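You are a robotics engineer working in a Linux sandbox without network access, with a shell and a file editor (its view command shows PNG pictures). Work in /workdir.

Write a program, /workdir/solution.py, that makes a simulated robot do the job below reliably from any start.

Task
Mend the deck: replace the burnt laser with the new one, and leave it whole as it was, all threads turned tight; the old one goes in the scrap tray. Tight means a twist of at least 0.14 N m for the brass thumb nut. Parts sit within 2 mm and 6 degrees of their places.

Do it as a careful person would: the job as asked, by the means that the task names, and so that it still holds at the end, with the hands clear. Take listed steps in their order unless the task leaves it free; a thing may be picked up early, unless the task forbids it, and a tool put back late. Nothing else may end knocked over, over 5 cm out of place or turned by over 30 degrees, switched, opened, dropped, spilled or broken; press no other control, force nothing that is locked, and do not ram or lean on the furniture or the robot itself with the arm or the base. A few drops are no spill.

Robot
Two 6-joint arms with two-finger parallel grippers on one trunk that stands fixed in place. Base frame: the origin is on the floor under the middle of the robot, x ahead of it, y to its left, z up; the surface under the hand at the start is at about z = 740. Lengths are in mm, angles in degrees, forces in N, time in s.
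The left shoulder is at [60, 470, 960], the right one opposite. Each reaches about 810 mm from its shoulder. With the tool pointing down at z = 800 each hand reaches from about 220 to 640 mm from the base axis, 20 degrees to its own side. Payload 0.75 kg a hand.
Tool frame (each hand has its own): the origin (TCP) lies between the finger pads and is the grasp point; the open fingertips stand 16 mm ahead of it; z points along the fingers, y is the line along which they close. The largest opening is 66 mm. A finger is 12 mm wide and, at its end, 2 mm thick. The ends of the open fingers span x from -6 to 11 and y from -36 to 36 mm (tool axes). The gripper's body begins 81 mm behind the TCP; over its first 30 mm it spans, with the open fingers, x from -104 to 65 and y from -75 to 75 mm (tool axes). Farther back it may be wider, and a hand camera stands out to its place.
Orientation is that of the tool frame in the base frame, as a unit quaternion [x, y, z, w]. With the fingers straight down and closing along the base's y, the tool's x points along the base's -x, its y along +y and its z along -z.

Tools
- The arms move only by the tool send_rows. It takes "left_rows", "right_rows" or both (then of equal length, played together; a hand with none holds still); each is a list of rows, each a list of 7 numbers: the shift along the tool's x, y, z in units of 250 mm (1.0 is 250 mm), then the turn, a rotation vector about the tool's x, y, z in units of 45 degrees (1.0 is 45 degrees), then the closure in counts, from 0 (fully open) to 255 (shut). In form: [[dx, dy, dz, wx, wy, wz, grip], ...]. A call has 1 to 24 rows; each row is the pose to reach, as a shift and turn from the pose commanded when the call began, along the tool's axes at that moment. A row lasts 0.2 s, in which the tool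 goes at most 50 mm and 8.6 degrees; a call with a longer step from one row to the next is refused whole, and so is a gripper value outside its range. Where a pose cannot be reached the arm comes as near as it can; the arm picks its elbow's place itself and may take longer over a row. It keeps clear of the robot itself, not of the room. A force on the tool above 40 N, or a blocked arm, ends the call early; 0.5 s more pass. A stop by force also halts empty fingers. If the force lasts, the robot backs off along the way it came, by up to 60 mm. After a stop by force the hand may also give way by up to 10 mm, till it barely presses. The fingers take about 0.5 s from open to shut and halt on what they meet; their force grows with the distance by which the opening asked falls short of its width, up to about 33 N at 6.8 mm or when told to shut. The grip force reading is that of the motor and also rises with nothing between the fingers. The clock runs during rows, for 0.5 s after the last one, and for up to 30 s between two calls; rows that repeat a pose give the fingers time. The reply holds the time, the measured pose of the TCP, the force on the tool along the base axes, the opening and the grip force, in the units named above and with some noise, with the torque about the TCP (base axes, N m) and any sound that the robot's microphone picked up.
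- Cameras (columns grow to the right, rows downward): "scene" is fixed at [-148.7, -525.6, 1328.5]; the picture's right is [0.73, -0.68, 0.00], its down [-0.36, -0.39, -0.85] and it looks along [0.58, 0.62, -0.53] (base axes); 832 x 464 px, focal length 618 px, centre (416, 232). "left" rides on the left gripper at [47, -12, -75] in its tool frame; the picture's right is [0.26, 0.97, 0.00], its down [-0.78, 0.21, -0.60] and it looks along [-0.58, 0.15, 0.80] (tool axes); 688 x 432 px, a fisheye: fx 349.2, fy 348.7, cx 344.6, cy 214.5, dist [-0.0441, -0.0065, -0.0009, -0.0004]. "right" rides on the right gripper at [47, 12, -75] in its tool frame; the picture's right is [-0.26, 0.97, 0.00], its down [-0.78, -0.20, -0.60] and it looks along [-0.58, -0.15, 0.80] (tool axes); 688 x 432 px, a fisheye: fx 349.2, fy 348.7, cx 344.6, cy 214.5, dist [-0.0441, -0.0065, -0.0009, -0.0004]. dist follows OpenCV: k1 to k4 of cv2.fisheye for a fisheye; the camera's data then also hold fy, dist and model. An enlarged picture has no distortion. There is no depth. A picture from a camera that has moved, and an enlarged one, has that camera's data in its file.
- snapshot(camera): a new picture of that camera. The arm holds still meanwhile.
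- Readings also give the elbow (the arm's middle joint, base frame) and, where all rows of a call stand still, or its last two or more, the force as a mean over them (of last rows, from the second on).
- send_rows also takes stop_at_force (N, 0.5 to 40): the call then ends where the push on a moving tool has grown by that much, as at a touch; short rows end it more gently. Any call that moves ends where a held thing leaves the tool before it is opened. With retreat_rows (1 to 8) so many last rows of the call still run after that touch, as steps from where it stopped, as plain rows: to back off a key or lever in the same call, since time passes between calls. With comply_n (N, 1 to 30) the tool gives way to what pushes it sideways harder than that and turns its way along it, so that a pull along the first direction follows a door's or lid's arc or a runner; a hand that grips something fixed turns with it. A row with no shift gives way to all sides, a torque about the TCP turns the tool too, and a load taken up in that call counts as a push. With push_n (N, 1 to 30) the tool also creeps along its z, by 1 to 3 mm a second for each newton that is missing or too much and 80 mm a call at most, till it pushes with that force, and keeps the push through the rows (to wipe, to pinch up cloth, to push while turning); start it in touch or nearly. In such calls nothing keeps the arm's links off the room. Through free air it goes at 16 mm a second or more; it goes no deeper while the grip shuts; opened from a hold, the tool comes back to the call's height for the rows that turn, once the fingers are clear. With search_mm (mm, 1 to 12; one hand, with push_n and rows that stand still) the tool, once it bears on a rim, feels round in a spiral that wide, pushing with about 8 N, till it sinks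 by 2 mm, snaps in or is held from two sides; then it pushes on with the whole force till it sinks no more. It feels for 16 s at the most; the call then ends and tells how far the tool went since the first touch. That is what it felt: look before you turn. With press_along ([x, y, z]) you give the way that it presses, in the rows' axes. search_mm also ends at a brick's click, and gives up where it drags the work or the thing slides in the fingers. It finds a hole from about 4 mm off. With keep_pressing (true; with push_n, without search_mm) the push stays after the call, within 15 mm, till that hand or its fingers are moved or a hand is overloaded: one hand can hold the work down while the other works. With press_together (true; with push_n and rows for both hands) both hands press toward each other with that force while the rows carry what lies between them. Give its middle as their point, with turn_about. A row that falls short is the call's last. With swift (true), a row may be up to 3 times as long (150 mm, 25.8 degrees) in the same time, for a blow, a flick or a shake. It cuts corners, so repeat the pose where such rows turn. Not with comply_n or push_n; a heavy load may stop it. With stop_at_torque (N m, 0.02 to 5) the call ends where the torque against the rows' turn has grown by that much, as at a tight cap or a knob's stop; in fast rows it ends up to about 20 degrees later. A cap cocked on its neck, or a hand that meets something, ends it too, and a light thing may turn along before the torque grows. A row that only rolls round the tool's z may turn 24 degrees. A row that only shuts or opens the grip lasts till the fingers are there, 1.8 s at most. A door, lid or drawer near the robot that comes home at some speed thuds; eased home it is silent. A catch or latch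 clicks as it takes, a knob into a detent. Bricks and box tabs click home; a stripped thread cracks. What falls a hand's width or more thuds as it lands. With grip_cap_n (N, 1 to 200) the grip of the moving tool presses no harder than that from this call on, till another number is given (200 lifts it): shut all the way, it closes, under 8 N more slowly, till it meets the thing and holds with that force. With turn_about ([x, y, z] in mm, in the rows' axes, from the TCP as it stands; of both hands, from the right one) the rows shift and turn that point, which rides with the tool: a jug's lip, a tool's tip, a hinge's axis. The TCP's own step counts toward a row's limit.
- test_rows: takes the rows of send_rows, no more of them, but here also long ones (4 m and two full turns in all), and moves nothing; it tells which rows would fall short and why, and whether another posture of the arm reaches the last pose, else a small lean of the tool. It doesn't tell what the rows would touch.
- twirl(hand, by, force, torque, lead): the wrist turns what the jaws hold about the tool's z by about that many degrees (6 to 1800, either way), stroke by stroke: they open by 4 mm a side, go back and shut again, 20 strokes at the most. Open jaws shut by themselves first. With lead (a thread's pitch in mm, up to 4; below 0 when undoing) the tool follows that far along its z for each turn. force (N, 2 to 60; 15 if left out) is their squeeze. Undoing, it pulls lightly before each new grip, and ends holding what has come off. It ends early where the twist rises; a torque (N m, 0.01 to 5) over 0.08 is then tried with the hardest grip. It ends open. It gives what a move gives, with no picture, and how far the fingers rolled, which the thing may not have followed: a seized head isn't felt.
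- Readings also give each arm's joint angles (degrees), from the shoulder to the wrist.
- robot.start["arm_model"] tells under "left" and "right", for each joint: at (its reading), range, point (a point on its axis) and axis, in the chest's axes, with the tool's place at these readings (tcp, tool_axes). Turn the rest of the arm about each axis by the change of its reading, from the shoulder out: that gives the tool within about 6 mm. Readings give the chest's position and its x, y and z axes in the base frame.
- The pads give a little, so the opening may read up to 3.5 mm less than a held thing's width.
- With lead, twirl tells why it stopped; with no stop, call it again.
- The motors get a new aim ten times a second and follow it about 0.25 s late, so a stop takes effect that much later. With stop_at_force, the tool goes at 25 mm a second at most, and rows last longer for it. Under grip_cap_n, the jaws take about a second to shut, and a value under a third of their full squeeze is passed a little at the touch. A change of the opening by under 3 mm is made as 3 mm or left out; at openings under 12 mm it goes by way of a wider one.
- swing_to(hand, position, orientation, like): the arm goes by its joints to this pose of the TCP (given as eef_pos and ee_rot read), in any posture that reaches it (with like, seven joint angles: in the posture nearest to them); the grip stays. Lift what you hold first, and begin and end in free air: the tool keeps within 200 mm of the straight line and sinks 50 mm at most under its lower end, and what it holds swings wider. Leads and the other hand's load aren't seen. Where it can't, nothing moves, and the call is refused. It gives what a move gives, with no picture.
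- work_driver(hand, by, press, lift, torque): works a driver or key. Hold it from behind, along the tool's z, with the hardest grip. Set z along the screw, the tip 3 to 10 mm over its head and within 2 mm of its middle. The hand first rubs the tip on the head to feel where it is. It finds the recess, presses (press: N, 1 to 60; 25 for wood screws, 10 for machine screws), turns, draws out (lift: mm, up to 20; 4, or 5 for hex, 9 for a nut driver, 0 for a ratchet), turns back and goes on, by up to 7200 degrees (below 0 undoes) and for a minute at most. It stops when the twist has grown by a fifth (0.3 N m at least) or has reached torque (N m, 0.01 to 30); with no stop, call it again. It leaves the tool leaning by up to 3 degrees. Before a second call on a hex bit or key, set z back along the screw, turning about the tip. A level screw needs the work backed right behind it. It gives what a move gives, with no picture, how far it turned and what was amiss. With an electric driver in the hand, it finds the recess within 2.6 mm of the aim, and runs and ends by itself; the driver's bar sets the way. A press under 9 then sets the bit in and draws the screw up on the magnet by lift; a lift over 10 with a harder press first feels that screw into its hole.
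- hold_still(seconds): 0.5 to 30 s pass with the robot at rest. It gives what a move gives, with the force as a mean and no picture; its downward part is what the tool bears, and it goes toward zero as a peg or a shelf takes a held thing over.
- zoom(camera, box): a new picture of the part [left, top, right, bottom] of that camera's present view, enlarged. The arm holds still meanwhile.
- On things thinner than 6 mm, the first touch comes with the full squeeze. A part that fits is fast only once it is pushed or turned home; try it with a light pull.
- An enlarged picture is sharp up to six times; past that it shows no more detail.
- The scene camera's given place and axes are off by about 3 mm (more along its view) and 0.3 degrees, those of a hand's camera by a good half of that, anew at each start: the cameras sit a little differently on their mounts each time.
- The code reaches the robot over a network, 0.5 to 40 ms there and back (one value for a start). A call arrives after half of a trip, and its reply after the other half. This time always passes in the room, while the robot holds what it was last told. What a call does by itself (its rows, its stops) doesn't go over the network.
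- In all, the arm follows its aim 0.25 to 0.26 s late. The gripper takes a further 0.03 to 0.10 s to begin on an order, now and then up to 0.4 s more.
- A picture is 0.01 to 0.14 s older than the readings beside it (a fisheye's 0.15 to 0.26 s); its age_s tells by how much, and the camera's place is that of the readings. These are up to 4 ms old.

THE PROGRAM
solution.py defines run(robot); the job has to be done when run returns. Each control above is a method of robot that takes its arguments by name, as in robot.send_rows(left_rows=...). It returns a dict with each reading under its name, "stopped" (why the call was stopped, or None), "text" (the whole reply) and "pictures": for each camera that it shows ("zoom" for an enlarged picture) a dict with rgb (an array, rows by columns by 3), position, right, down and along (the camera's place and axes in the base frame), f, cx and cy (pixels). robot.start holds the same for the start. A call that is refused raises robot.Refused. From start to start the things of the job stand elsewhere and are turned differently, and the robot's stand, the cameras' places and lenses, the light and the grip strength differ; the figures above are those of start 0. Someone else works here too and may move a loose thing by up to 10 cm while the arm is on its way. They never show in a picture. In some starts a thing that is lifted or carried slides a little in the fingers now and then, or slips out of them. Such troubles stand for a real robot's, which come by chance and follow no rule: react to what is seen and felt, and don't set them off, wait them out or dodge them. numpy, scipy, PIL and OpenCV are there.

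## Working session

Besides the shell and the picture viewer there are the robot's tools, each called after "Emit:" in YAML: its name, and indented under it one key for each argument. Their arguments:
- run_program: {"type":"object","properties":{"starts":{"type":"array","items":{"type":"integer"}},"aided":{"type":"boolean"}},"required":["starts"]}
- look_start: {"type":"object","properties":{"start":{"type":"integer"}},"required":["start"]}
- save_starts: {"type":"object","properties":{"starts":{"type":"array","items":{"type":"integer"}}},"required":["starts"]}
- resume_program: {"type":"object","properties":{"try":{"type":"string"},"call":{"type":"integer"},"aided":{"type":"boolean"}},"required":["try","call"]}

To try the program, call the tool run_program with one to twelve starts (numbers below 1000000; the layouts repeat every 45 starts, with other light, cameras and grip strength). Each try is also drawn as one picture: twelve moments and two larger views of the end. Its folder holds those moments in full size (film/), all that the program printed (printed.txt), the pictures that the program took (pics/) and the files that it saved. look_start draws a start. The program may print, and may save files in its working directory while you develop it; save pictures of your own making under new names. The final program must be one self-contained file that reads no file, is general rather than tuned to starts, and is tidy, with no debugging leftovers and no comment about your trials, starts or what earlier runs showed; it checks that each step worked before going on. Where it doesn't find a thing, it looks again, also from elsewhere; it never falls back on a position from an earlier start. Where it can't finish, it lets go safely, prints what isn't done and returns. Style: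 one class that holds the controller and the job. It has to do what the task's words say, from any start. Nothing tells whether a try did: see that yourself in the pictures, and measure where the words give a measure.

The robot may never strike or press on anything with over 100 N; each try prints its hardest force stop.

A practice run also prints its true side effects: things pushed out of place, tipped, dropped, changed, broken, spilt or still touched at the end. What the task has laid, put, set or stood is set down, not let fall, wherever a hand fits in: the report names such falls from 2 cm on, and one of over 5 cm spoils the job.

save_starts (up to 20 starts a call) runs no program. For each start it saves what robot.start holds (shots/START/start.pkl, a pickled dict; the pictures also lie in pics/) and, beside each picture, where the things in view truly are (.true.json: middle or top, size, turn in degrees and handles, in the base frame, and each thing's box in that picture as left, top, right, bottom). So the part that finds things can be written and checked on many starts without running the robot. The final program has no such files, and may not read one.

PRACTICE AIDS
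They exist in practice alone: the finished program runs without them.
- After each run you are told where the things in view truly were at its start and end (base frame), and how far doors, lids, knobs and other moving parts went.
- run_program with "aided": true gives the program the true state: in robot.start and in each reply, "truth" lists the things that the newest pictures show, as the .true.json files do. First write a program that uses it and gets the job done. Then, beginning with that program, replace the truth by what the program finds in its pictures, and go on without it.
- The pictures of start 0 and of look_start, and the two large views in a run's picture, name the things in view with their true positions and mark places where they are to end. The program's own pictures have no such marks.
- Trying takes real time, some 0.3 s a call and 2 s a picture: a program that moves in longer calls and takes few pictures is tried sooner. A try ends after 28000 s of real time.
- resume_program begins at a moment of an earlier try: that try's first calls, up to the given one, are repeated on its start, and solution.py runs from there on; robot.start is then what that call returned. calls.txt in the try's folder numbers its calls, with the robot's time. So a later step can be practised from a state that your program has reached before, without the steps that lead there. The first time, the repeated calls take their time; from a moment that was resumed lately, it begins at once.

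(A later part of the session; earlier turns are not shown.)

Emit:
run_program:
  starts: [0]
  aided: true

```text
start 0: the program ran to its end; ended at 14 s after 21 calls; force stops 0; side effects: none; picture: runs/005_start0/film.png
truly, at the start (base frame, mm): new laser middle [345.0, -270.0, 756.0], turned -145.0 degrees; clamp bridge middle [365.0, -40.0, 798.0], turned -90.0 degrees; laser clip middle [365.0, -76.0, 782.0], turned -90.0 degrees; brass thumb nut middle [365.0, 30.0, 808.0], turned -90.0 degrees; brass thumb nut middle [365.0, -110.0, 808.0], turned -90.0 degrees; burnt laser middle [365.0, -66.0, 776.0], turned -90.0 degrees; scrap tray top [380.0, 175.0, 752.0], turned -90.0 degrees; drive deck chassis middle [365.0, -40.0, 779.0], turned -90.0 degrees; scrap tray middle [380.0, 175.0, 759.0], turned -90.0 degrees; blue job tray middle [325.0, -40.0, 767.0], turned -90.0 degrees; leaflet middle [583.0, -13.0, 873.0], turned -89.0 degrees
truly, at the end (base frame, mm): new laser middle [345.0, -270.0, 756.0], turned -145.0 degrees; clamp bridge middle [365.0, -40.0, 798.0], turned -90.0 degrees; laser clip middle [365.0, -76.0, 782.0], turned -90.0 degrees; brass thumb nut middle [365.0, 30.0, 808.0], turned -90.0 degrees; brass thumb nut middle [365.0, -110.0, 808.0], turned -90.0 degrees; burnt laser middle [365.0, -66.0, 776.0], turned -90.0 degrees; scrap tray top [380.0, 175.0, 752.0], turned -90.0 degrees; drive deck chassis middle [365.0, -40.0, 779.0], turned -90.0 degrees; blue job tray middle [325.0, -40.0, 767.0], turned -90.0 degrees; scrap tray middle [380.0, 175.0, 759.0], turned -90.0 degrees; leaflet middle [583.0, -13.0, 873.0], turned -89.0 degrees
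of its own
{'position': array([-148.7, -525.6, 1328.5]), 'right': array([ 0.7337, -0.6795,  0.    ]), 'down': array([-0.3601, -0.3888, -0.848 ]), 'along': array([ 0.5762,  0.6222, -0.53  ]), 'f': 2865.5, 'cx': -275.4, 'cy': -454.7, 'age_s': 0.028, 'rgb': (464, 832, 3)}
right [330, -50, 900] -> [331.2, -52.8, 900.9] [0.0, 1.0, -0.003, 0.002] [-9.5, -16.0, -2.2] None []
taken
[{'name': 'new laser', 'centre': [345.0, -270.0, 756.0], 'size': [38.0, 32.0, 17.0], 'yaw': -145.0, 'tilt': 0, 'foot_top_z': [748.0, 765.0]}, {'name': 'clamp bridge', 'centre': [365.0, -40.0, 798.0], 'size': [164.0, 34.0, 16.0], 'yaw': -90.0, 'tilt': 0, 'foot_top_z': [790.0, 806.0]}, {'name': 'laser clip', 'centre': [365.0, -76.0, 782.0], 'size': [14.0, 58.0, 13.0], 'yaw': -90.0, 'tilt': 0, 'foot_top_z': [775.0, 788.0]}, {'name': 'brass thumb nut', 'centre': [365.0, 30.0, 808.0], 'size': [22.0, 22.0, 14.0], 'yaw': -90.0, 'tilt': 0, 'foot_top_z': [801.0, 815.0]}, {'name': 'brass thumb nut', 'centre': [365.0, -110.0, 808.0], 'size': [22.0, 22.0, 14.0], 'yaw': -90.0, 'tilt': 0, 'foot_top_z': [801.0, 815.0]}, {'name': 'burnt laser', 'centre': [365.0, -66.0, 776.0], 'size': [38.0, 32.0, 17.0], 'yaw': -90.0, 'tilt': 0, 'foot_top_z': [768.0, 785.0]}, {'name': 'scrap tray', 'top': [380.0, 175.0, 752.0], 'size': [90.0, 70.0], 'yaw': -90.0}, {'name': 'drive deck chassis', 'centre': [365.0, -40.0, 779.0], 'size': [172.0, 146.0, 62.0], 'yaw': -90.0, 'tilt': 0, 'foot_top_z': [748.0, 810.0]}, {'name': 'blue job tray', 'centre': [325.0, -40.0, 767.0], 'size': [600.0, 300.0, 54.0], 'yaw': -90.0, 'tilt': 0, 'foot_top_z': [740.0, 794.0]}, {'name': 'leaflet', 'centre': [583.0, -13.0, 873.0], 'size': [420.0, 193.0, 265.0], 'yaw': -89.0, 'tilt': 0, 'foot_top_z': [740.0, 1005.0]}, {'name': 'scrap tray', 'centre': [380.0, 175.0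, 759.0], 'size': [100.0, 80.0, 22.0], 'yaw': -90.0, 'tilt': 0, 'foot_top_z': [748.0, 770.0]}]
1.21 times; it has an f, cx and cy of its own
{'position': array([284.6, -39.9, 976.3]), 'right': array([ 0.2566,  0.9665, -0.0058]), 'down': array([ 0.7731, -0.2015,  0.6014]), 'along': array([ 0.5801, -0.1588, -0.799 ]), 'f': 422.5, 'cx': 330.5, 'cy': 498.5, 'age_s': 0.213, 'rgb': (688, 688, 3)}
right [350, -66, 850] -> [350.9, -64.5, 856.7] [0.0, 1.0, 0.001, 0.004] [1.8, 4.9, 4.6] None []
right [300, -66, 850] -> [301.0, -69.1, 837.2] [0.0, 1.0, -0.016, -0.005] [9.1, 15.3, -3.5] None []
right [345, -270, 820] -> [344.5, -269.8, 815.0] [-0.001, 1.0, -0.007, -0.007] [10.4, 7.9, -4.6] None []
```

```bash
cd /workdir/runs/005_start0; ls -R . | head -80; cat calls.txt | cut -c1-200; head -c 3500 printed.txt
```

```text
.:
calls.txt
film
film.png
pics
printed.txt
solution.py

./film:
00_0s.png
01_0s.png
02_8s.png
03_8s.png
04_8s.png
05_8s.png
06_13s.png
07_13s.png
08_13s.png
09_13s.png
10_14s.png
11_14s.png

./pics:
000_left.json
000_left.png
000_right.json
000_right.png
000_scene.json
000_scene.png
003_zoom.json
003_zoom.png
004_zoom.json
004_zoom.png
005_zoom.json
005_zoom.png
006_zoom.json
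006_zoom.png
007_zoom.json
007_zoom.png
008_zoom.json
008_zoom.png
009_zoom.json
009_zoom.png
012_right.json
012_right.png
013_zoom.json
013_zoom.png
015_right.json
015_right.png
016_zoom.json
016_zoom.png
018_right.json
018_right.png
019_zoom.json
019_zoom.png
022_right.json
022_right.png
023_zoom.json
023_zoom.png
1 2.8 s send_rows
2 4.7 s send_rows
3 4.7 s zoom
4 4.8 s zoom
5 4.8 s zoom
6 4.8 s zoom
7 4.8 s zoom
8 4.9 s zoom
9 4.9 s zoom
10 8.1 s send_rows
11 8.1 s snapshot
12 8.1 s zoom
13 9.5 s send_rows
14 9.5 s snapshot
15 9.5 s zoom
16 10.9 s send_rows
17 10.9 s snapshot
18 10.9 s zoom
19 13.5 s send_rows
20 13.5 s snapshot
21 13.6 s zoom
left [280, 300, 1050] -> [281.9, 297.8, 1049.1] [0.0, 1.0, -0.003, 0.0] [9.2, -8.3, 4.4] None []
time: 2.8
left_eef_pos: [281.9, 297.8, 1049.1]
left_ee_rot: [0.0, 1.0, -0.003, 0.0]
left_ft_force: [9.2, -8.3, 4.4]
left_mean force: [9.11, -7.97, 3.86]
left_torque: [-0.12, -0.33, -0.02]
left_gripper_width: 66.0
left_grasp_force: 0.1
left_joint angles: [37.6, -14.8, 0.0, 107.9, 0.3, 86.8, 37.6]
left_elbow: [45.0, 482.2, 1265.1]
right_eef_pos: [397.8, -270.6, 1007.9]
right_ee_rot: [-0.001, 1.0, -0.005, -0.004]
right_ft_force: [0.5, -0.5, 0.4]
right_mean force: [0.18, -0.94, 0.22]
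right_torque: [0.06, 0.03, 0.01]
right_gripper_width: 66.0
right_grasp_force: 0.1
right_joint angles: [30.7, 7.4, 0.0, 90.7, -0.2, 82.6, 30.6]
right_elbow: [144.0, -420.2, 1250.1]
left joints allow a turn about the tool's z of: [210.0, -130.0]
chest position: [-0.0, -0.1, 960.1]
chest axes: [[1.0, 0.0, 0.0], [0.0, 1.0, 0.0], [0.0, 0.0, 1.0]]
['stopped', 'text', 'time', 'left_eef_pos', 'left_ee_rot', 'left_ft_force', 'left_mean force', 'left_torque', 'left_gripper_width', 'left_grasp_force', 'left_joint angles', 'left_elbow', 'right_eef_pos', 'right_ee_rot', 'right_ft_force', 'right_mean force', 'right_torque', 'right_gripper_width', 'right_grasp_force', 'right_joint angles', 'right_elbow', "left joints allow a turn about the tool's z of", 'chest position', 'chest axes', 'truth', 'pictures']
right [280, -330, 1050] -> [283.7, -329.0, 1049.0] [0.0, 1.0, -0.002, 0.0] [9.7, 6.6, 4.7] None []
4.64 times; it has an f, cx and cy of its own
{'position': array([-148.7, -525.6, 1328.5]), 'right': array([ 0.7337, -0.6795,  0.    ]), 'down': array([-0.3601, -0.3888, -0.848 ]), 'along': array([ 0.5762,  0.6222, -0.53  ]), 'f': 2865.5, 'cx': -275.4, 'cy': -454.7, 'age_s': 0.028, 'rgb': (464, 832, 3)}
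right [330, -50, 900] -> [331.2, -52.8, 900.9] [0.0, 1.0, -0.003, 0.002] [-9.5, -16.0, -2.2] None []
taken
[{'name': 'new laser', 'centre': [345.0, -270.0, 756.0], 'size': [38.0, 32.0, 17.0], 'yaw': -145.0, 'tilt': 0, 'foot_top_z': [748.0, 765.0]}, {'name': 'clamp bridge', 'centre': [365.0, -40.0, 798.0], 'size': [164.0, 34.0, 16.0], 'yaw': -90.0, 'tilt': 0, 'foot_top_z': [790.0, 806.0]}, {'name': 'laser clip', 'centre': [365.0, -76.0, 782.0], 'size': [14.0, 58.0, 13.0], 'yaw': -90.0, 'tilt': 0, 'foot_top_z': [775.0, 788.0]}, {'name': 'brass thumb nut', 'centre': [365.0, 30.0, 808.0], 'size': [22.0, 22.0, 14.0], 'yaw': -90.0, 'tilt': 0, 'foot_top_z': [801.0, 815.0]}, {'name': 'brass thumb nut', 'centre': [365.0, -110.0, 808.0], 'size': [22.0, 22.0, 14.0], 'yaw': -90.0, 'tilt': 0, 'foot_top_z': [801.0, 815.0]}, {'name': 'burnt laser', 'centre': [365.0, -66.0, 776.0], 'size': [38.0, 32.0, 17.0], 'yaw': -90.0, 'tilt': 0, 'foot_top_z': [768.0, 785.0]}, {'name': 'scrap tray', 'top': [380.0, 175.0, 752.0], 'size': [90.0, 70.0], 'yaw': -90.0}, {'name': 'drive deck chassis', 'centre': [365.0, -40.0, 779.0], 'size': [172.0, 146.0, 62.0], 'yaw': -90.0, 'tilt': 0, 'foot_top_z': [748.0, 810.0]}, {'name': 'blue job tray', 'centre': [325.0, -40.0, 767.0], 'size': [600.0, 300.0, 54.0], 'yaw': -90.0, 'tilt': 0, 'foot_top_z': [740.0, 794.0]}, {'name': 'leaflet', 'centre': [583.0, -13.0, 873.0], 'size': [420.0, 193.0, 265.0], 'yaw': -89.0, 'tilt': 0, 'foot_top_z': [740.0, 1005.0]}, {'name': 'scrap tray', 'centre': [380.0, 175.0, 759.0], 'size': [100.0, 80.0, 22.0], 'yaw': -90.0, 'tilt': 0, 'foot_top_z': [748.0, 770.0]}]
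1.21 times; it has an f, cx and cy of its own
{'position': array([284.6, -39.9, 97
```

View /workdir/runs/005_start0/film.png

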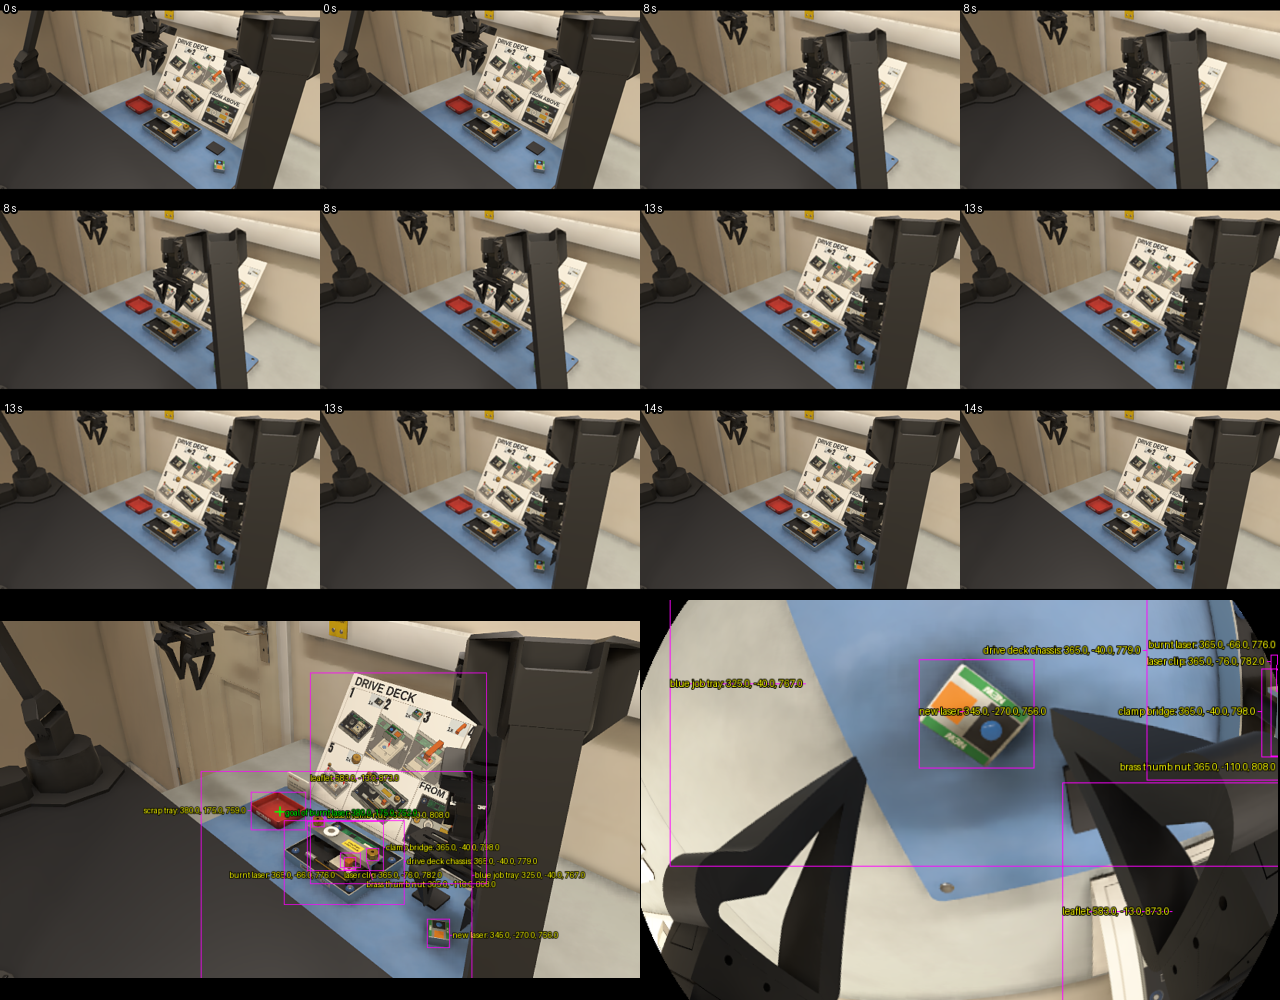

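```bash
cd /workdir; cat > mont.py <<'E'
import sys
from PIL import Image, ImageDraw
out,cols=sys.argv[1],int(sys.argv[2]); sc=float(sys.argv[3]); fs=sys.argv[4:]
ims=[Image.open(f).convert('RGB') for f in fs]
ims=[i.resize((int(i.width*sc),int(i.height*sc)),Image.LANCZOS) for i in ims]
w=max(i.width for i in ims);h=max(i.height for i in ims)
W=Image.new('RGB',(w*cols,h*((len(ims)+cols-1)//cols)))
for k,i in enumerate(ims):
    ImageDraw.Draw(i).text((3,3),fs[k].split('/')[-1],fill=(255,255,0))
    W.paste(i,((k%cols)*w,(k//cols)*h))
W.save(out)
E
P=runs/005_start0/pics; python3 mont.py pics/m.png 2 1 $P/00[3-8]_zoom.png;  python3 mont.py pics/m2.png 2 1 $P/013_zoom.png $P/016_zoom.png $P/019_zoom.png $P/023_zoom.png
```

```text
(no output)
```

View /workdir/pics/m.png

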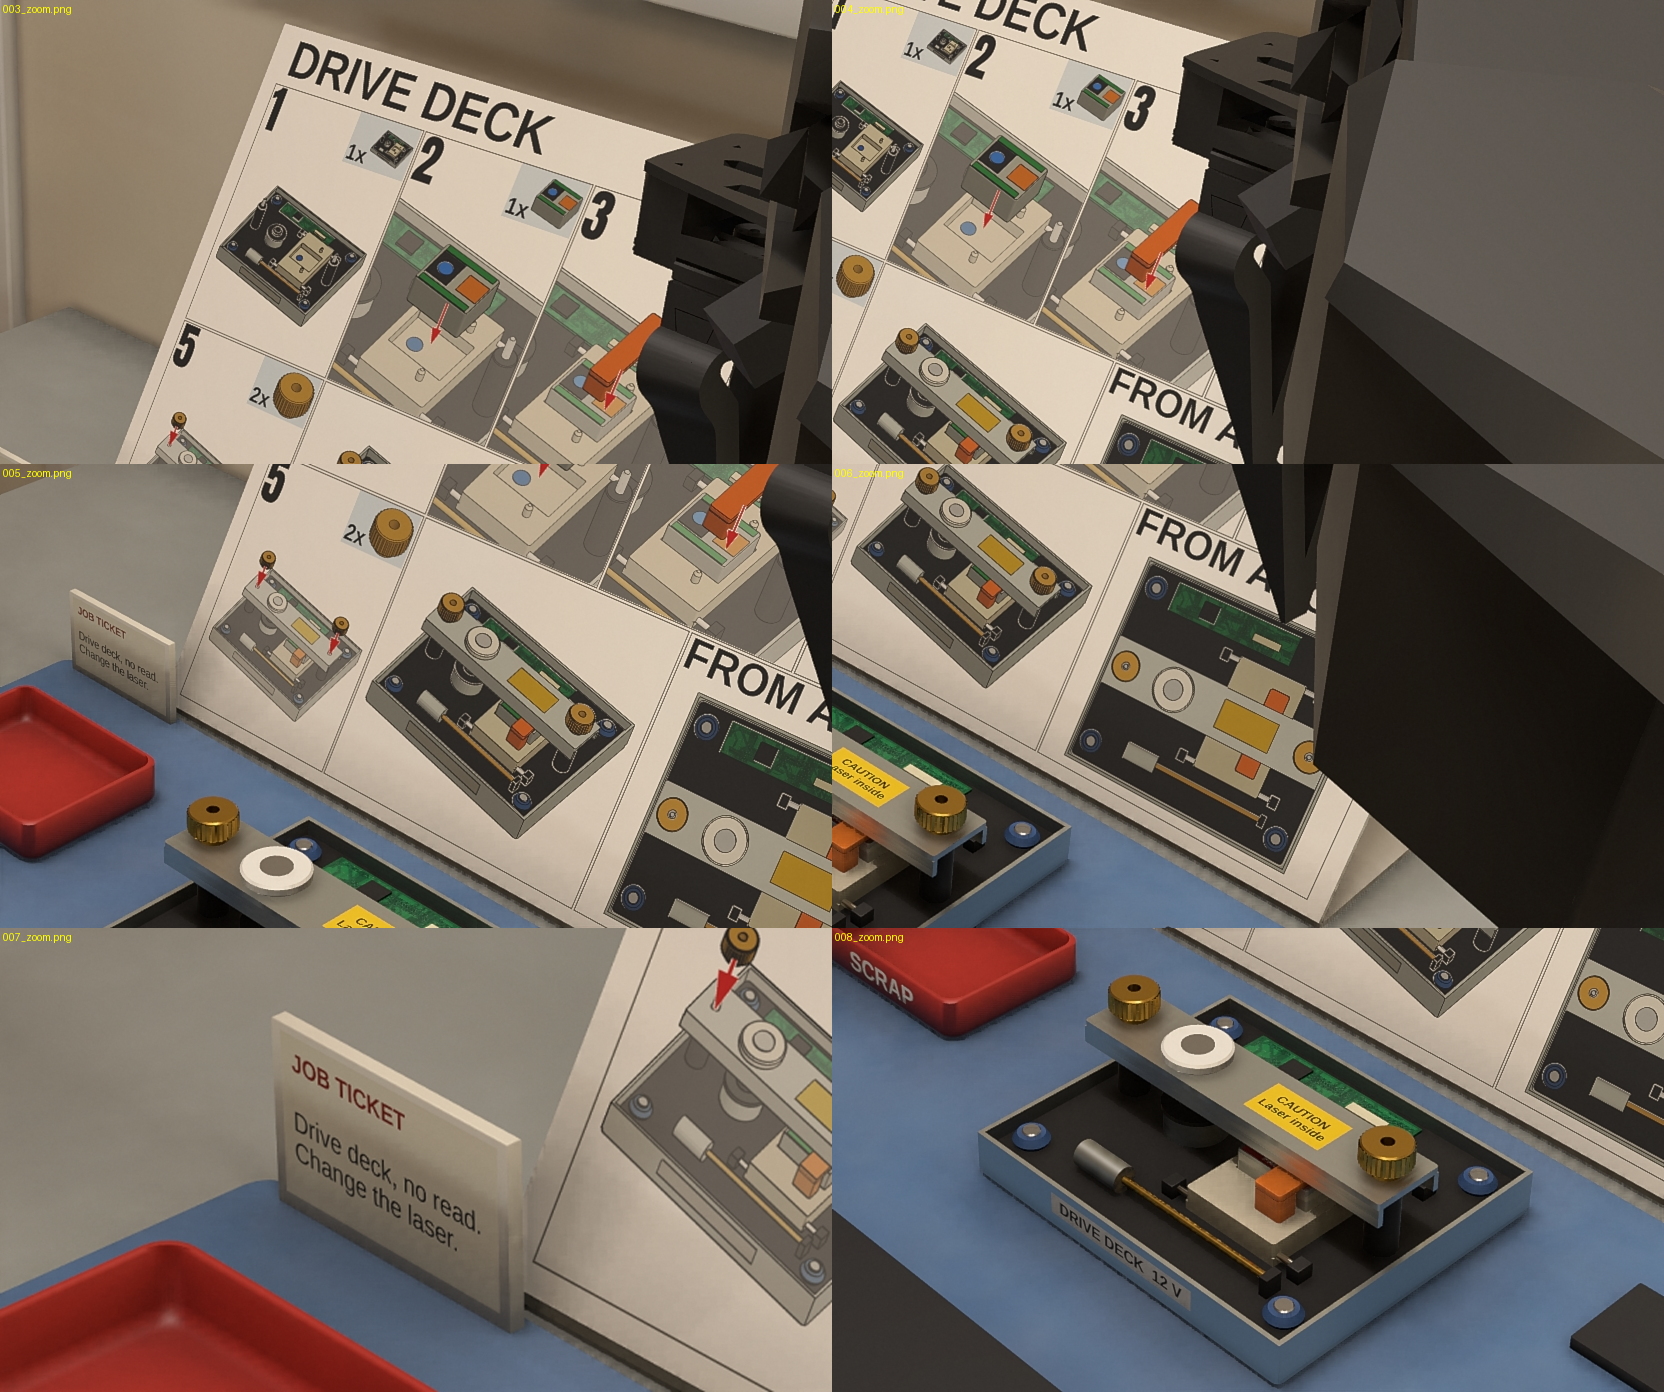

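View /workdir/pics/m2.png

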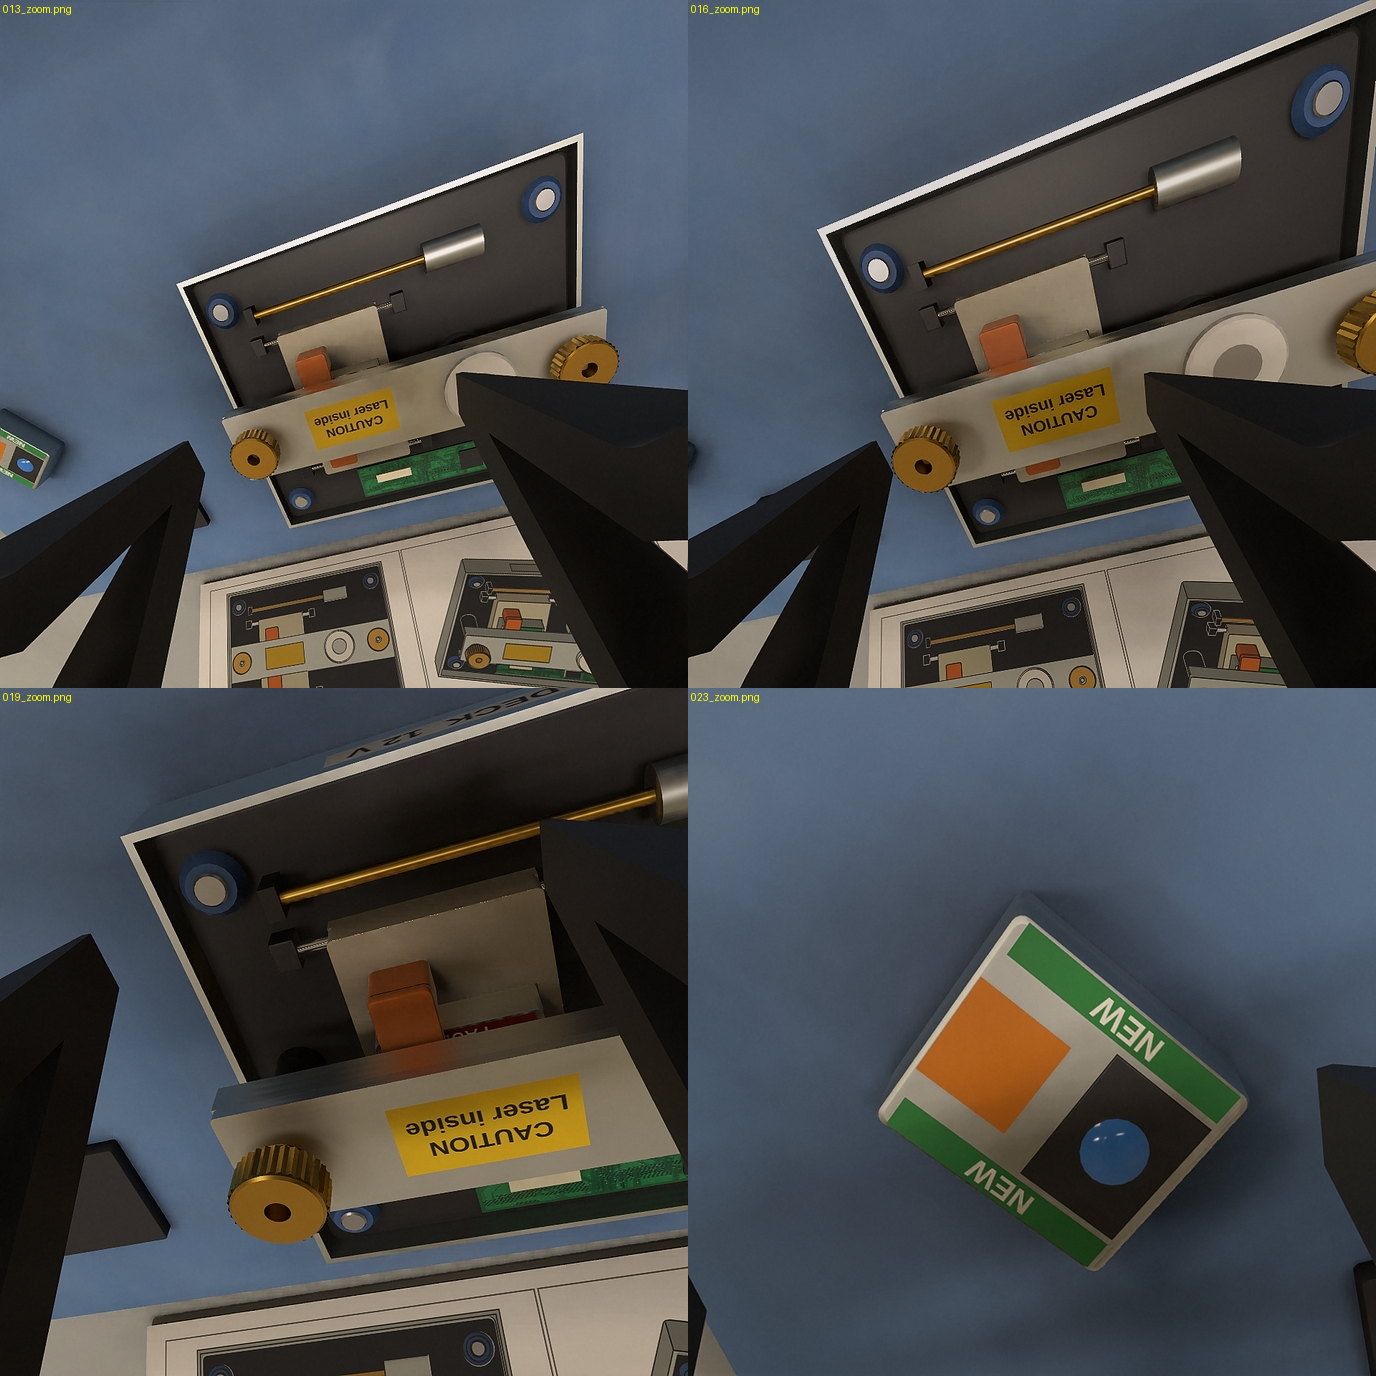

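```bash
mkdir -p /workdir/dev; cd /workdir; cat > dev/kin.py <<'E'
import numpy as np, pickle
from scipy.spatial.transform import Rotation as Rot
L1=np.hypot(300,60); A1=np.arctan2(60,300); L2=300.; L3=199.7
SH={'left':np.array([60,470,960.]),'right':np.array([60,-470,960.])}
SG={'left':np.array([-1,1,1,-1,1,-1.]),'right':np.ones(6)}
DOWN=np.diag([-1.,1,-1])
def Rz(a): c,s=np.cos(a),np.sin(a); return np.array([[c,-s,0],[s,c,0],[0,0,1.]])
def Ry(a): c,s=np.cos(a),np.sin(a); return np.array([[c,0,s],[0,1.,0],[-s,0,c]])
def Rx(a): c,s=np.cos(a),np.sin(a); return np.array([[1.,0,0],[0,c,-s],[0,s,c]])
def fk(h,q):
    q=np.radians(q); R=Rz(q[0]); p=SH[h]+R@Ry(q[1]+A1)[:,2]*L1
    R=R@Ry(q[1]+q[2]); p=p+R[:,2]*L2
    R=R@Rz(q[3])@Ry(q[4])@Rz(q[5])
    return p+R[:,2]*L3,R
def ik(h,p,R):
    w=np.asarray(p,float)-R[:,2]*L3-SH[h]
    q1=np.arctan2(w[1],w[0]); r=np.hypot(w[0],w[1]); d=np.hypot(r,w[2])
    e=np.arccos(np.clip((d*d-L1*L1-L2*L2)/(2*L1*L2),-1,1))
    q2=np.arctan2(r,w[2])-np.arctan2(L2*np.sin(e),L1+L2*np.cos(e))-A1
    q3=e+A1
    M=(Rz(q1)@Ry(q2+q3)).T@R
    return np.degrees([q1,q2,q3,np.arctan2(M[1,2],M[0,2]),np.arccos(M[2,2]),np.arctan2(M[2,1],-M[2,0])])
def pose(r,h): return np.array(r[h+'_eef_pos'],float), Rot.from_quat(r[h+'_ee_rot']).as_matrix()
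def joints(r,h): return np.delete(np.array(r[h+'_joint angles']),2)*SG[h]
E
cat > dev/e2.py <<'E'
def run(robot):
    r=robot.start
    cmd={h:pose(r,h) for h in ('left','right')}
    log=[]
    def move(h,p,R,grip=0,hold=0,step=30,**kw):
        p0,R0=cmd[h]
        d=R0.T@(np.array(p,float)-p0); w=Rot.from_matrix(R0.T@R).as_rotvec(degrees=True)
        n=int(max(np.ceil(np.linalg.norm(d)/step),np.ceil(np.linalg.norm(w)/8),1))
        rows=[list(d*k/n/250)+list(w*k/n/45)+[grip] for k in range(1,n+1)]
        rows+= [rows[-1]]*hold
        r=robot.send_rows(**{h+'_rows':rows},**kw)
        cmd[h]=(np.array(p,float),R)
        note(h,r)
        return r
    def note(h,r):
        log.append((h,ik(h,*cmd[h]),cmd[h],{k:v for k,v in r.items() if k not in('pictures','text')}))
    move('left',[280,300,1050],DOWN)
    for base in ([365,-110,900],[415,-20,900]):
        move('right',base,DOWN)
        note('right',robot.hold_still(seconds=1))
        note('right',robot.hold_still(seconds=3))
        q0=ik('right',base,DOWN)
        for j in range(6):
            for a in (1,2,3,2.5,2,1.5,1,0.5,0,-1,-2,-1.5,-1,-0.5,0):
                q=q0.copy(); q[j]+=a
                move('right',*fk('right',q))
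    pickle.dump(log,open('log.pkl','wb'))
E
cat dev/kin.py dev/e2.py > solution.py
```

```text
(no output)
```

Emit:
run_program:
  starts: [0]
  aided: true

```text
start 0: the program ran to its end; ended at 149 s after 187 calls; force stops 0; side effects: none; picture: runs/006_start0/film.png
truly, at the start (base frame, mm): new laser middle [345.0, -270.0, 756.0], turned -145.0 degrees; clamp bridge middle [365.0, -40.0, 798.0], turned -90.0 degrees; laser clip middle [365.0, -76.0, 782.0], turned -90.0 degrees; brass thumb nut middle [365.0, 30.0, 808.0], turned -90.0 degrees; brass thumb nut middle [365.0, -110.0, 808.0], turned -90.0 degrees; burnt laser middle [365.0, -66.0, 776.0], turned -90.0 degrees; scrap tray top [380.0, 175.0, 752.0], turned -90.0 degrees; drive deck chassis middle [365.0, -40.0, 779.0], turned -90.0 degrees; scrap tray middle [380.0, 175.0, 759.0], turned -90.0 degrees; blue job tray middle [325.0, -40.0, 767.0], turned -90.0 degrees; leaflet middle [583.0, -13.0, 873.0], turned -89.0 degrees
truly, at the end (base frame, mm): new laser middle [345.0, -270.0, 756.0], turned -145.0 degrees; clamp bridge middle [365.0, -40.0, 798.0], turned -90.0 degrees; laser clip middle [365.0, -76.0, 782.0], turned -90.0 degrees; brass thumb nut middle [365.0, 30.0, 808.0], turned -90.0 degrees; brass thumb nut middle [365.0, -110.0, 808.0], turned -90.0 degrees; burnt laser middle [365.0, -66.0, 776.0], turned -90.0 degrees; scrap tray top [380.0, 175.0, 752.0], turned -90.0 degrees; drive deck chassis middle [365.0, -40.0, 779.0], turned -90.0 degrees; leaflet middle [583.0, -13.0, 873.0], turned -89.0 degrees; blue job tray middle [325.0, -40.0, 767.0], turned -90.0 degrees; scrap tray middle [380.0, 175.0, 759.0], turned -90.0 degrees
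```

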